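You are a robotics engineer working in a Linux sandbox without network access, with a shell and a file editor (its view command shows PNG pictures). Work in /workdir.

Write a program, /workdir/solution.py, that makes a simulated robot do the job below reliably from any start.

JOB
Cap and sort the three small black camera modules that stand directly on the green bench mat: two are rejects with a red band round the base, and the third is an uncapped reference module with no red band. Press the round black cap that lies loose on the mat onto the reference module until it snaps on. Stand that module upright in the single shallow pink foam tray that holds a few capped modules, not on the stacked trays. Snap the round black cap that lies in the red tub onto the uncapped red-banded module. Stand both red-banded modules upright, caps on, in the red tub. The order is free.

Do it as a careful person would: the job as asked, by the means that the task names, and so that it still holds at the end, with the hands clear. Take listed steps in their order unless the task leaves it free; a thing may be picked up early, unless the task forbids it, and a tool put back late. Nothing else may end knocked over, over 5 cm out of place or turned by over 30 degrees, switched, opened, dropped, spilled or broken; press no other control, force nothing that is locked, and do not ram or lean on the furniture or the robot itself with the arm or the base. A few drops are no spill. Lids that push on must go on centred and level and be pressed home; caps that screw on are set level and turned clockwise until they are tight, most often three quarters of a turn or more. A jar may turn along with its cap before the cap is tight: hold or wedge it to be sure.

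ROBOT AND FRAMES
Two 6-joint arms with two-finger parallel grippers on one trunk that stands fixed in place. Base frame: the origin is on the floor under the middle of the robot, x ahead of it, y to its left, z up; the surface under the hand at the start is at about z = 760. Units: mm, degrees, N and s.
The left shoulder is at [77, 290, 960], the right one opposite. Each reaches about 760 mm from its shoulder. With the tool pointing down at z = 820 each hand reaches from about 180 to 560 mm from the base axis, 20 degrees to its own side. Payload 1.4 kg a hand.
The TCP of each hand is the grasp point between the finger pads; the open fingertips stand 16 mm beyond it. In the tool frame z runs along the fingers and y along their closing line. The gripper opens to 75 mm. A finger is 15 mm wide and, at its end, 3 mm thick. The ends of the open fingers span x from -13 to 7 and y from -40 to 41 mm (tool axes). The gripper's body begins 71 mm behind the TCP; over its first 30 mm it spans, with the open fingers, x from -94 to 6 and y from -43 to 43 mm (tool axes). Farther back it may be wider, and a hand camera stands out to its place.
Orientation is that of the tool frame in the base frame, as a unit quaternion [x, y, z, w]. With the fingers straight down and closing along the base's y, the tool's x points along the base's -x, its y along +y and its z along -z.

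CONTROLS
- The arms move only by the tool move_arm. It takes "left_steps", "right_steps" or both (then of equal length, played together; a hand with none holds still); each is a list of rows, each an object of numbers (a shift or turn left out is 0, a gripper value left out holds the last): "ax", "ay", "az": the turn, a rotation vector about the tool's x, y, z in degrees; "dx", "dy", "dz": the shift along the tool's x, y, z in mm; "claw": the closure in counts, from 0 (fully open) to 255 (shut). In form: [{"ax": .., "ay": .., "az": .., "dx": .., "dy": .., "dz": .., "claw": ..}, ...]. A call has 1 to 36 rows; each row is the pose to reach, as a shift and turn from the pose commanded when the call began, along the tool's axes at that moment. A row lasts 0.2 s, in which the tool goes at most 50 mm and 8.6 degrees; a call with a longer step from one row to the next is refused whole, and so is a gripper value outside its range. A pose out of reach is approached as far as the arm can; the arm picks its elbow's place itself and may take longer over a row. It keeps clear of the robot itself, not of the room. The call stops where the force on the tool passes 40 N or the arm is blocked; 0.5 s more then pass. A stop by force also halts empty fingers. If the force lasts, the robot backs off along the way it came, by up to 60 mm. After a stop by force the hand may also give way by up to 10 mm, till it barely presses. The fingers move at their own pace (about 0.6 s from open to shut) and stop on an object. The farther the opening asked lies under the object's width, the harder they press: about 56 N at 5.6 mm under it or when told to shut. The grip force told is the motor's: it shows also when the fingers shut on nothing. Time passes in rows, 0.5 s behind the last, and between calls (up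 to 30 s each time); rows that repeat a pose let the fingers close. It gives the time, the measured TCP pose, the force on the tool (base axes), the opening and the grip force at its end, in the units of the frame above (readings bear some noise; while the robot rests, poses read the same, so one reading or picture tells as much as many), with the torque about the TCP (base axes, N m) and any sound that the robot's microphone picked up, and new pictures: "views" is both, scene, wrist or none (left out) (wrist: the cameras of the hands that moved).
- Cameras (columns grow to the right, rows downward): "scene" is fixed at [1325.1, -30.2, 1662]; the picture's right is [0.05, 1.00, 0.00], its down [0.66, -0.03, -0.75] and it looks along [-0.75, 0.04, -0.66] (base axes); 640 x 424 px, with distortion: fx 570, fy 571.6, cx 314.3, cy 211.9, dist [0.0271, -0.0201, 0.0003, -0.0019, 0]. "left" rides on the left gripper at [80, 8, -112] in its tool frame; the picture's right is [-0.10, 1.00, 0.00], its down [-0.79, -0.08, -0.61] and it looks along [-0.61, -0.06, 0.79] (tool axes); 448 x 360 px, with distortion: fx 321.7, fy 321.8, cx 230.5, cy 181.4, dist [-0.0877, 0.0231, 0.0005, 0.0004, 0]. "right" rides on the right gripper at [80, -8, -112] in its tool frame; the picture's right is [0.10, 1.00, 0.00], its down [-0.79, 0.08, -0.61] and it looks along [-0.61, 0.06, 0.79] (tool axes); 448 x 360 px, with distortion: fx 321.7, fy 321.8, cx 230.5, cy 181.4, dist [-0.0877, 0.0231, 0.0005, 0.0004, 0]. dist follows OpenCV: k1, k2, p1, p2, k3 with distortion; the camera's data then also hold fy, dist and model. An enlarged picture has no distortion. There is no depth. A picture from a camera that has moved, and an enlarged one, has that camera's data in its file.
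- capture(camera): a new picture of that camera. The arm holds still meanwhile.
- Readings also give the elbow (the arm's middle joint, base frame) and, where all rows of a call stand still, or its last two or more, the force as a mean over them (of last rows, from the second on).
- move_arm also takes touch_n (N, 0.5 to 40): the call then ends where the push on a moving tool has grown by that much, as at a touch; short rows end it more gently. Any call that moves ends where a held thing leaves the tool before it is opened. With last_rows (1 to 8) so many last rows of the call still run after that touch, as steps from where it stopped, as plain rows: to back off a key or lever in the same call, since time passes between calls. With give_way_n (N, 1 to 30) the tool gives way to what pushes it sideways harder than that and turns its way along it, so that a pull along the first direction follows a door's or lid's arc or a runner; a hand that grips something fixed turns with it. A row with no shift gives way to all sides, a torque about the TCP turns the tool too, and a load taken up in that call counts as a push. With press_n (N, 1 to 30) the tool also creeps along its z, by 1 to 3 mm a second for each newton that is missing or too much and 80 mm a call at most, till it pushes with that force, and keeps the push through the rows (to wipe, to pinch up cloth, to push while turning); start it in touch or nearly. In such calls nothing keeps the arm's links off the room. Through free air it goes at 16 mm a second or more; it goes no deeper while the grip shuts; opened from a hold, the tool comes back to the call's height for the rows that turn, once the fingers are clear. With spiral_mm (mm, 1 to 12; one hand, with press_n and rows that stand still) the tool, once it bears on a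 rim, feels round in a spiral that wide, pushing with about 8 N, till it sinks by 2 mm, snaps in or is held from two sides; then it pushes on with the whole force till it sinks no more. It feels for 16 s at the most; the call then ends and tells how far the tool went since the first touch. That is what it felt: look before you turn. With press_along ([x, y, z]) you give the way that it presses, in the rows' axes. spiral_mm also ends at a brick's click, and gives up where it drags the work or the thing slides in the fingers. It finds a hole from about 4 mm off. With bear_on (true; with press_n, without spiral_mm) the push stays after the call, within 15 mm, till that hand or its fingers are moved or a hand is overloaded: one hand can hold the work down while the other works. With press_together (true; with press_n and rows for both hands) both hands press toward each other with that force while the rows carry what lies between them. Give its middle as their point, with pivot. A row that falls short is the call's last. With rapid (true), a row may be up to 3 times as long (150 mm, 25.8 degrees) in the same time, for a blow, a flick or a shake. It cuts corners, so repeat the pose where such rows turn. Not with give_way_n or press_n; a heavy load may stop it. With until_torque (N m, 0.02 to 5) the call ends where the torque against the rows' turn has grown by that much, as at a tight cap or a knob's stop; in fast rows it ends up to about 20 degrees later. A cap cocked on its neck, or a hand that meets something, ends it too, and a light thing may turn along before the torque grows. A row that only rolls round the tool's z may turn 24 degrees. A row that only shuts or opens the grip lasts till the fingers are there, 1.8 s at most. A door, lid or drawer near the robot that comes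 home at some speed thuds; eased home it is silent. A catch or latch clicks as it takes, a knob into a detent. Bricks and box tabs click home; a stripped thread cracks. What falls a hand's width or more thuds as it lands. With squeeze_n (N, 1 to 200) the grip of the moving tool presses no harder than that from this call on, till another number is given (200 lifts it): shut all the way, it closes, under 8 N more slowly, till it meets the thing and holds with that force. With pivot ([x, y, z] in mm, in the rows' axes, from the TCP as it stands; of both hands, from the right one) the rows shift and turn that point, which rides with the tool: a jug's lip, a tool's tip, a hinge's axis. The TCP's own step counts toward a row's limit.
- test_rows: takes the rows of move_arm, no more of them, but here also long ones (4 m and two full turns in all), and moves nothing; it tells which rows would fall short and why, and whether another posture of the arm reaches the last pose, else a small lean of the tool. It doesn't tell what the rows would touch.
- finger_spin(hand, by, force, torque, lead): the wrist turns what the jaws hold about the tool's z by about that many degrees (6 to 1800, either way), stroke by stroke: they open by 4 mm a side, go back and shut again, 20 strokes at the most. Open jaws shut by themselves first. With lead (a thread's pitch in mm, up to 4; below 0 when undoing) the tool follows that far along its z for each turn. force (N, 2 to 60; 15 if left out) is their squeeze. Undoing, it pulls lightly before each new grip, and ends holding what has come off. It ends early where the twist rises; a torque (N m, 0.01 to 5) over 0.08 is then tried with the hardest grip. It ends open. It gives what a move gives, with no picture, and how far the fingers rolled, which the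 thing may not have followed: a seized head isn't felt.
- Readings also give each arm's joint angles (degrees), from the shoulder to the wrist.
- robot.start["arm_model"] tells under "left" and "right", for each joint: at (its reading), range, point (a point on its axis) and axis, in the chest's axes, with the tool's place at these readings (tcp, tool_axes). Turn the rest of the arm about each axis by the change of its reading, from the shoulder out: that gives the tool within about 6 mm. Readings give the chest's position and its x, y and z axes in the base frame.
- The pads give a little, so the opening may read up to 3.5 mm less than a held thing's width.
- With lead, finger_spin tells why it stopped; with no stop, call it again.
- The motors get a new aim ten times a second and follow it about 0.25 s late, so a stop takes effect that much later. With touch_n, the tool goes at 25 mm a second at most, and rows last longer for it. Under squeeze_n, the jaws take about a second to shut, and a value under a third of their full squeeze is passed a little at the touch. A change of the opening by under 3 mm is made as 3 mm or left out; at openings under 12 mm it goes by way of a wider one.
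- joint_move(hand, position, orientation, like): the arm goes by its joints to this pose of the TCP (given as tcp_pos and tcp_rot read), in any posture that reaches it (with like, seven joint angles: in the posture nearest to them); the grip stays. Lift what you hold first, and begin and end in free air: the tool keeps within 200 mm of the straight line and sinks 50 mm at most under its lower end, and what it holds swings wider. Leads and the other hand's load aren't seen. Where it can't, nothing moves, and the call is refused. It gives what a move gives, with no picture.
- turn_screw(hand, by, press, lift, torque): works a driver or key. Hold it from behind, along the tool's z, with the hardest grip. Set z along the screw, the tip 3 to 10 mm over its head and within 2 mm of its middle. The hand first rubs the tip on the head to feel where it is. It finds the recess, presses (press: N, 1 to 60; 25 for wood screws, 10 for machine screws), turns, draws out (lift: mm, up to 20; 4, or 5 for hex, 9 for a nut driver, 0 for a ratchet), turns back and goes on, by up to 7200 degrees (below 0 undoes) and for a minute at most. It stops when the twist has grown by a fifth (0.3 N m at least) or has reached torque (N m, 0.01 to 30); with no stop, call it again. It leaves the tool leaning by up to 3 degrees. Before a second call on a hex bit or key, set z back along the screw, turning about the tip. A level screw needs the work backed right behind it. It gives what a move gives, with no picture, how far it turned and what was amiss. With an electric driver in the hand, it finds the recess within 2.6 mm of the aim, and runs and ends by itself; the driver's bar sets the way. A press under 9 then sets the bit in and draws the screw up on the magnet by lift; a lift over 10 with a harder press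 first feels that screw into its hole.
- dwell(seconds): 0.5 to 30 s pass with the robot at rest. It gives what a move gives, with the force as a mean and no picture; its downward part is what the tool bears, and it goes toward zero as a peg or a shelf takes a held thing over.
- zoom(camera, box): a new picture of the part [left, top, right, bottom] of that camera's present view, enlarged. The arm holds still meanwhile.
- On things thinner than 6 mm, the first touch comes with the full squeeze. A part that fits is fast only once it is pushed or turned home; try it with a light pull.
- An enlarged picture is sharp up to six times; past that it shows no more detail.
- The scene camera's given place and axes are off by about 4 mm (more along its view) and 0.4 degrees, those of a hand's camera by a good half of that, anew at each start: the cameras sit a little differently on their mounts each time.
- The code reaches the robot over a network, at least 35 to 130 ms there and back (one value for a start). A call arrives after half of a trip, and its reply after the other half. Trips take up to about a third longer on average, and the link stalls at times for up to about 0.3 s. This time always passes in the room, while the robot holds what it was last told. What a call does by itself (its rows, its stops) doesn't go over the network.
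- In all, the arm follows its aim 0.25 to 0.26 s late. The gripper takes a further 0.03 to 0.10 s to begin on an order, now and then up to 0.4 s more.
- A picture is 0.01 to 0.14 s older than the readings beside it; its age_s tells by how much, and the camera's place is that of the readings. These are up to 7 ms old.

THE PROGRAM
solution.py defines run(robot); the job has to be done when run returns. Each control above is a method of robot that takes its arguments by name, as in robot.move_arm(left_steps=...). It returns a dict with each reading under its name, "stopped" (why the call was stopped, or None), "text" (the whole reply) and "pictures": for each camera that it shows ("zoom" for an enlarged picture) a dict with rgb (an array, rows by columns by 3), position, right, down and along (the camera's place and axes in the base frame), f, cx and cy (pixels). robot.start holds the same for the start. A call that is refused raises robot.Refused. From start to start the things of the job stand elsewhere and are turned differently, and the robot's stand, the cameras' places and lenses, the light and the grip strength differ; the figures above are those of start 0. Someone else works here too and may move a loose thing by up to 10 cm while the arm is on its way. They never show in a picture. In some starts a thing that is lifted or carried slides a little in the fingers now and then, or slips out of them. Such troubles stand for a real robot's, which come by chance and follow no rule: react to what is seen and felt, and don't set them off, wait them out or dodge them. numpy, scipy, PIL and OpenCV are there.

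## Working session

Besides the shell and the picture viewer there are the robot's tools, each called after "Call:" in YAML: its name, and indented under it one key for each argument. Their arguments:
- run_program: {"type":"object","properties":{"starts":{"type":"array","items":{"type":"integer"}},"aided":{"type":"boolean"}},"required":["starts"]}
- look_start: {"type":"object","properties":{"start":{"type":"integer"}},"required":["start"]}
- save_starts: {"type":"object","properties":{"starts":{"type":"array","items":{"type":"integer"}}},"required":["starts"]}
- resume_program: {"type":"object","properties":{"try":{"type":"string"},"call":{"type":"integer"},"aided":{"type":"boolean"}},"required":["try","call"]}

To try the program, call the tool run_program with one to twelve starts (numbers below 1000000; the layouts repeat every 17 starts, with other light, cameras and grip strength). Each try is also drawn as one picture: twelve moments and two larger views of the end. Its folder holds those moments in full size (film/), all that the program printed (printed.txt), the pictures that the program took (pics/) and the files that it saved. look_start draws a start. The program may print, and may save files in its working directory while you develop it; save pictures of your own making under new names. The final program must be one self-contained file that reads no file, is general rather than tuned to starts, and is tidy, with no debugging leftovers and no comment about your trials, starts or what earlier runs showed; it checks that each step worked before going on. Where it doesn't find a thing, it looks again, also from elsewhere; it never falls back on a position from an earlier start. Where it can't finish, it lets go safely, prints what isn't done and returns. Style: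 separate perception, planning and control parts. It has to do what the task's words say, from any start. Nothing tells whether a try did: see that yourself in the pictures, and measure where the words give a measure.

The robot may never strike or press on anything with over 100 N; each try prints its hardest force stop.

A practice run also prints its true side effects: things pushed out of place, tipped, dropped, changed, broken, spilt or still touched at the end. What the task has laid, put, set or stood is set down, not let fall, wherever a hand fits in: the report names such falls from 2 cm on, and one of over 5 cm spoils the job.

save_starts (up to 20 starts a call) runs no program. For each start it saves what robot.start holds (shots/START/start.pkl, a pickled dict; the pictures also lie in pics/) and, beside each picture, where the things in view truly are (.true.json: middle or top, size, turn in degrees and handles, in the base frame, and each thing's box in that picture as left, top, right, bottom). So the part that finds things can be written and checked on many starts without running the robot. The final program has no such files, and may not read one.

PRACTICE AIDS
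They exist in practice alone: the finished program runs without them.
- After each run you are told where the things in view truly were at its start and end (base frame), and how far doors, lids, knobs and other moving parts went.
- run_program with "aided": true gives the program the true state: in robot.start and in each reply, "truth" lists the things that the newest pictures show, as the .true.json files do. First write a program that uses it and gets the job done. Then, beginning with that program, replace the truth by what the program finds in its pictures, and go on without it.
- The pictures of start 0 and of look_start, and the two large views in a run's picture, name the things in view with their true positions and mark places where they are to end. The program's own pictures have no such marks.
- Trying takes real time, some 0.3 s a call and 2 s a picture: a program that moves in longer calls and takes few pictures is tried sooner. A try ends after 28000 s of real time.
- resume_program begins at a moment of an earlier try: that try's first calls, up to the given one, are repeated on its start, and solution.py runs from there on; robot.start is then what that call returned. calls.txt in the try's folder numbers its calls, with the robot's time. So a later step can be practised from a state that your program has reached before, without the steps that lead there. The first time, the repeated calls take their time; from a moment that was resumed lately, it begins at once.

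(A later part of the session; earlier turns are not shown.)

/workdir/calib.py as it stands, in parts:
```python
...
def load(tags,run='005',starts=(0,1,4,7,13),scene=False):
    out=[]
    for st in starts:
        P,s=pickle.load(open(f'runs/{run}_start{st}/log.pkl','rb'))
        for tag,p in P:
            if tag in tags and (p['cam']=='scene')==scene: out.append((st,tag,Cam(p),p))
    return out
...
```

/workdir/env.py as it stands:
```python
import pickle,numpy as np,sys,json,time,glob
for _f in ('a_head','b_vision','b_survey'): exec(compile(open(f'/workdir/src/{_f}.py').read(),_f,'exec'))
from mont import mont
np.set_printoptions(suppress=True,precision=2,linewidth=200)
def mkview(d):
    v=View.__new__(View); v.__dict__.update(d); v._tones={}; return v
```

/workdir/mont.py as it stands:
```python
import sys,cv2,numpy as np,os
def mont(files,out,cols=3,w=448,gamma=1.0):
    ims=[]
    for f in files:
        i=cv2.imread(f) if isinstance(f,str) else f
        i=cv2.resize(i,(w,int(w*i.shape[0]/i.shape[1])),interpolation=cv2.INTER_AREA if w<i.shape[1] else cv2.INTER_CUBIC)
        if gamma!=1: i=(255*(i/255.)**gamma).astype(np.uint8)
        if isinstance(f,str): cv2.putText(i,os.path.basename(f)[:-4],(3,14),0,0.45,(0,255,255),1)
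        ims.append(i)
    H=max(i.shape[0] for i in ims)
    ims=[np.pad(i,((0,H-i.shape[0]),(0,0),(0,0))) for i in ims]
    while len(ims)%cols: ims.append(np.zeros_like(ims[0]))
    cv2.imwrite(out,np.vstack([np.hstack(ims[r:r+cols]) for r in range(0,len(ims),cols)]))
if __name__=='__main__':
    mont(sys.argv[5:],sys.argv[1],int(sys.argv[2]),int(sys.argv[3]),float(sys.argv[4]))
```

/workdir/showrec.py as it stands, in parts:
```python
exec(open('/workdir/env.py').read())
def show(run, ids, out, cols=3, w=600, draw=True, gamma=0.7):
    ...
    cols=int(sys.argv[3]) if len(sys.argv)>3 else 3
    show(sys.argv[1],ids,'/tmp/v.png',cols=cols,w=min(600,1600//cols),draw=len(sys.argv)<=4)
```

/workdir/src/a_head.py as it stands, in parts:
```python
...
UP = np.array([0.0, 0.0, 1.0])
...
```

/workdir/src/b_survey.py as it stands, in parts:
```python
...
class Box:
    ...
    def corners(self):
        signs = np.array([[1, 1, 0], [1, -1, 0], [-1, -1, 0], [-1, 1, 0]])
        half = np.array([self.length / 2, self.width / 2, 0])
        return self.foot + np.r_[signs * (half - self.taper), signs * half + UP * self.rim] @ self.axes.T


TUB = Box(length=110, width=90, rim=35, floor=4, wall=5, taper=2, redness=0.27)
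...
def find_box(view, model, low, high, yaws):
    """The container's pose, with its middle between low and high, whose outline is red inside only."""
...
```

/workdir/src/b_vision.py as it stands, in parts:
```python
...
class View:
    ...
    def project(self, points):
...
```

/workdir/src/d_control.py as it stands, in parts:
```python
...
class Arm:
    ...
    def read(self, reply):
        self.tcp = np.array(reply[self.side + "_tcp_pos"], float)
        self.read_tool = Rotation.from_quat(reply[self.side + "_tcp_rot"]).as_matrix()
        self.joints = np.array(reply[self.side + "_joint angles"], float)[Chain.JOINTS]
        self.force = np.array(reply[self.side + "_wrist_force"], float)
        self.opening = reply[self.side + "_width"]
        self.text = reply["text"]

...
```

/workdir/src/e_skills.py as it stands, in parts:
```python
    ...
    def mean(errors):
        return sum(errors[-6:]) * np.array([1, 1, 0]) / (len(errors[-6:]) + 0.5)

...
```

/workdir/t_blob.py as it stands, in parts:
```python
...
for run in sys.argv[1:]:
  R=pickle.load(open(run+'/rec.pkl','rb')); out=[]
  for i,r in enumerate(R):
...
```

```bash
cd /workdir && grep -B8 "SETBACK a thing" runs/012_start4/dbg.txt | cut -c1-170; grep -h "^survey" runs/012_start4/dbg.txt | cut -c1-260; grep -h "offset" runs/012_start{0,4,7,13}/dbg.txt | cut -c1-80 | paste - - 
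```

```text
    mv r 127.7 [ 338.6 -228.9  811.3] err [ 1.4  0.3 -0.3] [-0.2 -0.2 -0. ] F [ 2.2  1.2 -2.3] w 23.2
   locate None True [ 340.85 -227.82  793.53] off [0.44 0.41 0.19] tilt [-0.03 -0.42] 0.4 red 123
   hold [-1.14 -0.1  17.47] [ 0.01  0.01 -1.  ] 23.2
    mv r 129.0 [ 340.  -228.6  826.5] err [0.3 1.4 0.6] [0.1 0.1 0.3] F [ 0.1  0.2 -2.1] w 23.2
    mv r 132.0 [322.4  48.7 826.5] err [-0.3 -0.8  0.2] [-0.3 -0.2  0.1] F [-5.8 -6.7  0.6] w 23.2
   locate red False [314.06  44.87 758.7 ] off [-2.31  4.16 -2.3 ] tilt [ 0. -0.] 0.22 red 126
   locate red False [312.1   39.86 770.06] off [-4.27 -0.85  9.06] tilt [0. 0.] 0.23 red 127
   locate red False [312.2   40.08 769.48] off [-4.17 -0.63  8.49] tilt [ 0. -0.] 0.23 red 128
SETBACK a thing is not where it was seen
survey [ 339.5 -227.5  760. ] 52.81 0.75 [628.5 117.5 760. ] -2.11 0.38 [([301.0, -102.0], 'red', True, True), ([318.0, 41.0], 'red', False, True), ([363.0, 146.0], None, True, True), ([241.0, -9.0], 'white', False, True)]
survey [ 339.5 -227.5  760. ] 53.36 0.74 [628.5 117.5 760. ] -2.31 0.38 [([301.0, -102.0], 'red', True, True), ([318.0, 41.0], 'red', False, True), ([263.0, -37.0], 'white', True, True)]
survey [ 339.5 -227.5  760. ] 52.81 0.75 [628.5 117.5 760. ] -2.01 0.39 [([301.0, -102.0], 'red', True, True), ([318.0, 41.0], 'red', False, True)]
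survey [ 339.5 -227.5  760. ] 52.81 0.75 [628.5 118.5 760. ] -2.41 0.39 [([301.0, -102.0], 'red', True, True), ([318.0, 41.0], 'red', False, True), ([267.0, -38.0], None, True, True)]
survey [ 339.5 -227.5  760. ] 53.36 0.77 [628.5 117.5 760. ] -2.01 0.39 [([301.0, -102.0], 'red', True, True), ([266.0, 4.0], 'red', True, True)]
survey [ 339.5 -227.5  760. ] 53.36 0.76 [628.5 117.5 760. ] -2.01 0.38 [([266.0, 4.0], 'red', True, True), ([369.0, -359.0], 'red', True, True)]
survey [ 339.5 -227.5  760. ] 52.81 0.75 [628.5 117.5 760. ] -2.01 0.38 [([302.0, -97.0], 'red', True, True), ([369.0, -359.0], 'red', True, True)]
   offset [-1.28  8.32  0.52] lean [ 0.14 -1.68  0.  ]	   offset [-3.25  5.68  2.57] lean [-0.35 -1.23  0.01]
   offset [0.41 5.85 0.7 ] lean [ 1.11 -1.88 -0.01]	   offset [-2.45 13.49  0.17] lean [ 0.24  2.7  -0.  ]
   offset [-4.49 17.49  2.24] lean [-0.75  3.2  -0.03]	   offset [-3.69 15.03  2.26] lean [-1.21  2.6  -0.04]
   offset [2.32 5.91 0.34] lean [1.31 2.39 0.01]	   offset [2.53 2.77 0.32] lean [2.04 2.07 0.03]
   offset [-4.88 -1.67  1.06] lean [ 1.05  1.09 -0.  ]	   offset [-8.02 -7.7   3.26] lean [2.07 0.33 0.02]
   offset [-5.21 -7.08  7.23] lean [ 2.63 -0.11  0.02]	   offset [-1.76  0.15  1.  ] lean [-0.08 -1.57 -0.01]
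   offset [-7.97 -7.31  2.94] lean [1.97 0.23 0.02]	   offset [-4.75 -4.52  2.52] lean [1.62 0.89 0.01]
   offset [-3.2   1.34  1.63] lean [ 0.19 -1.11 -0.02]	   offset [-3.12  0.6   3.25] lean [ 0.32 -0.91 -0.02]
   offset [-2.91  1.34  2.15] lean [ 0.23 -1.18 -0.02]	   offset [ 4.35 -2.56  0.14] lean [1.15 0.71 0.  ]
   offset [ 3.96 -4.57  2.05] lean [1.58 0.58 0.  ]	   offset [ 5.67 -3.74  5.25] lean [ 1.58  1.02 -0.  ]
   offset [6.12 9.28 0.17] lean [-1.64 -2.12 -0.01]	   offset [ 4.4  -1.52  2.62] lean [-0.65 -2.53 -0.03]
   offset [4.08 1.71 1.7 ] lean [-0.87 -2.86 -0.03]	   offset [10.87 14.45  1.59] lean [-1.75 -1.27  0.  ]
   offset [5.36 1.33 1.97] lean [-1.35 -2.65 -0.02]	   offset [11.25 14.75  1.48] lean [-1.72 -1.25  0.  ]
   offset [ 4.22 -8.91  1.01] lean [ 1.23 -2.13 -0.  ]	   offset [ 6.99 -6.48  2.37] lean [ 0.67 -2.16  0.01]
   offset [ 4.84 -7.67  0.97] lean [ 0.25 -1.23  0.01]	   offset [2.24 0.43 4.55] lean [-1.98  4.58  0.01]
   offset [0.17 4.84 1.72] lean [-3.04  4.32 -0.03]	   offset [-0.58  9.63  1.9 ] lean [-3.8   3.31 -0.09]
```

```bash
cd /workdir && cat > t_tub.py <<'E'
exec(open('/workdir/env.py').read())
ims=[]
for run in sorted(glob.glob(sys.argv[1])):
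    R=pickle.load(open(run+'/rec.pkl','rb'))
    for i,r in enumerate(R):
        if r[0]=='view' and r[1]=='tub':
            v=mkview(r[2]); c=r[3]['box']; foot=c[:4].mean(0); d=c[4]-c[7]; yaw=math.degrees(math.atan2(d[1],d[0]))
            res=[]
            for dz in (-8,-4,0,4):
                f=foot+dz*UP
                b=find_box(v,replace(TUB,redness=0.06),f-[30,30,0],f+[30,30,0],yaw+np.arange(-20,21,10)); res.append(b)
            print(run[-8:],i,[round(float(b.score),2) for b in res],[(b.foot-foot)[:2].tolist() for b in res][1:3],[round(b.yaw-yaw,1) for b in res][1:3])
            if len(ims)<6 and i%2:
                b=res[2]; im=cv2.resize(v.rgb[...,::-1].copy(),None,fx=2,fy=2,interpolation=cv2.INTER_CUBIC); f=b.corners()
                for p in v.project(np.concatenate([np.linspace(f[4+j],f[4+(j+1)%4],25) for j in range(4)])): cv2.circle(im,(int(round(p[0]*2+.5)),int(round(p[1]*2+.5))),1,(0,255,255),-1)
                ims.append(im[:460,200:760])
mont(ims,'/tmp/v.png',3,540,0.8)
E
python t_tub.py 'runs/012_*'
```

```text
2_start0 131 [0.51, 0.67, 0.74, 0.54] [[1.5, -0.5], [-0.5, -0.5]] [np.float64(0.6), np.float64(0.6)]
2_start0 164 [0.54, 0.66, 0.74, 0.53] [[2.5, -0.5], [-0.5, -0.5]] [np.float64(0.5), np.float64(0.2)]
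2_start0 197 [0.46, 0.63, 0.69, 0.57] [[3.5, 0.5], [0.5, -0.5]] [np.float64(0.0), np.float64(1.7)]
2_start0 231 [0.43, 0.62, 0.71, 0.65] [[0.5, 0.5], [-0.5, -0.5]] [np.float64(0.6), np.float64(0.2)]
_start13 129 [0.46, 0.45, 0.63, 0.6] [[0.5, 4.5], [-0.5, 1.5]] [np.float64(1.2), np.float64(0.0)]
_start13 157 [0.36, 0.46, 0.63, 0.57] [[0.5, 4.5], [0.5, 0.5]] [np.float64(1.2), np.float64(0.0)]
2_start4 223 [0.5, 0.66, 0.75, 0.53] [[1.5, -0.5], [0.5, -0.5]] [np.float64(-1.2), np.float64(0.0)]
2_start4 257 [0.46, 0.7, 0.64, 0.42] [[1.5, -0.5], [0.5, -1.5]] [np.float64(0.0), np.float64(0.0)]
2_start4 290 [0.46, 0.65, 0.66, 0.49] [[1.5, 0.5], [0.5, -0.5]] [np.float64(0.0), np.float64(-1.2)]
2_start7 140 [0.6, 0.71, 0.77, 0.59] [[-0.5, 0.5], [-0.5, 0.5]] [np.float64(0.4), np.float64(0.0)]
2_start7 171 [0.5, 0.62, 0.7, 0.58] [[-0.5, 1.5], [-0.5, 0.5]] [np.float64(1.2), np.float64(0.4)]
2_start7 204 [0.44, 0.59, 0.58, 0.5] [[2.5, 2.5], [0.5, 1.5]] [np.float64(0.4), np.float64(1.2)]
2_start7 234 [0.45, 0.6, 0.67, 0.53] [[3.5, 2.5], [-0.5, 1.5]] [np.float64(0.0), np.float64(1.2)]
2_start7 264 [0.45, 0.61, 0.59, 0.52] [[3.5, 0.5], [1.5, -0.5]] [np.float64(0.0), np.float64(0.0)]
```

View /tmp/v.png

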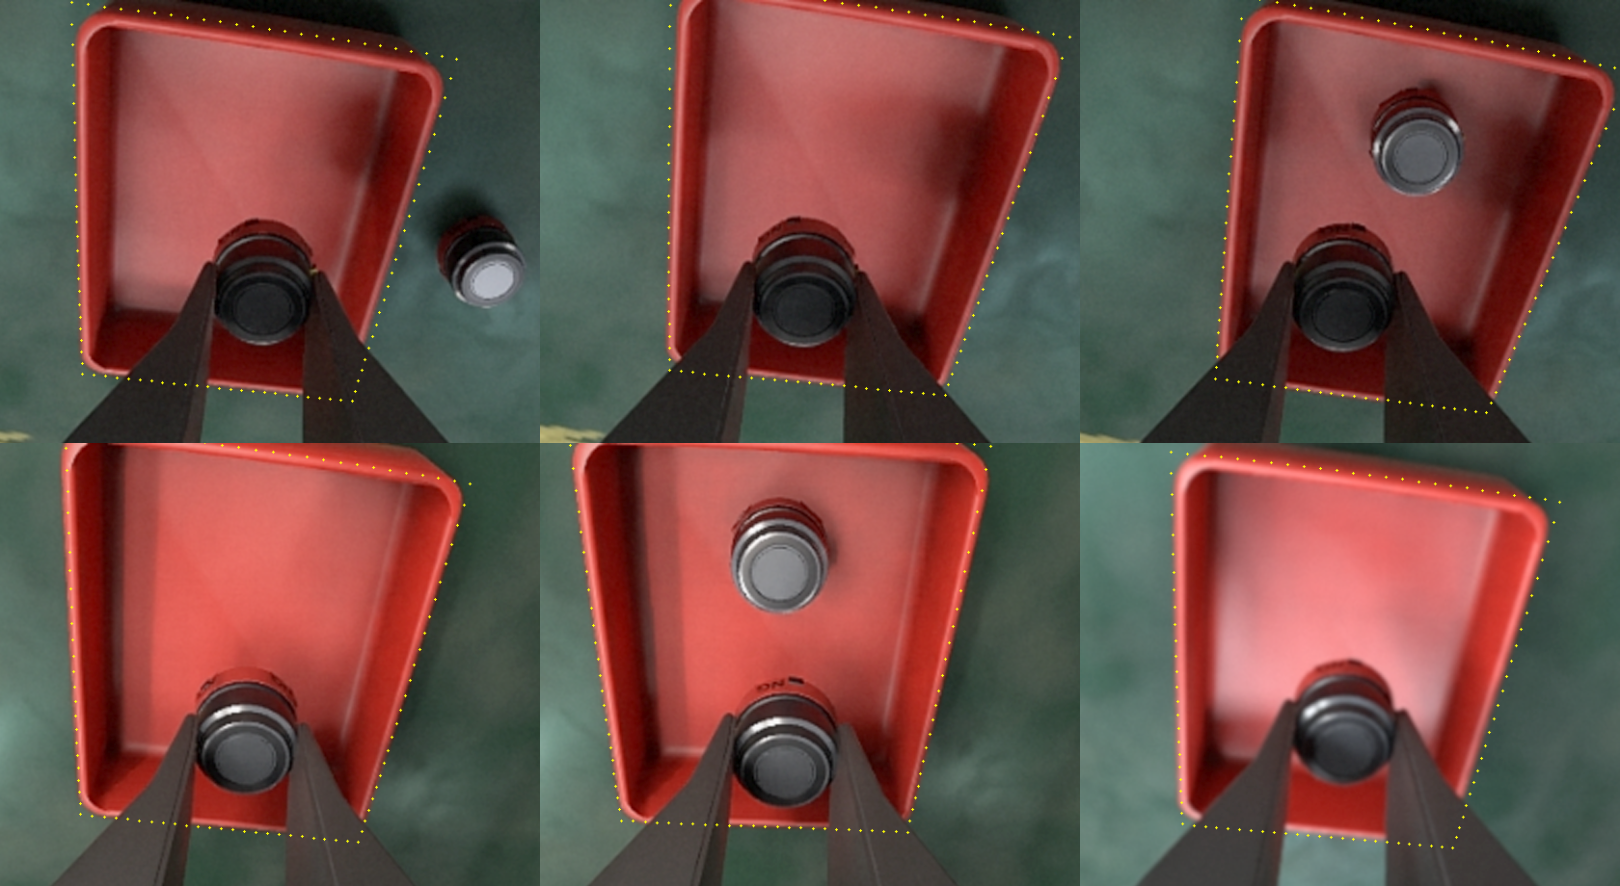

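```bash
cd /workdir && python - <<'E'
import cv2,glob,numpy as np
from mont import mont
ims=[]
for s in range(17):
    im=cv2.imread(glob.glob(f'shots/{s}/pics/*scene.png')[0])[130:424,60:640].copy()
    cv2.putText(im,str(s),(5,25),0,0.9,(255,255,255),2); ims.append(im)
mont(ims[:16],'/tmp/v.png',4,440,0.8)
E
```

```text
(no output)
```

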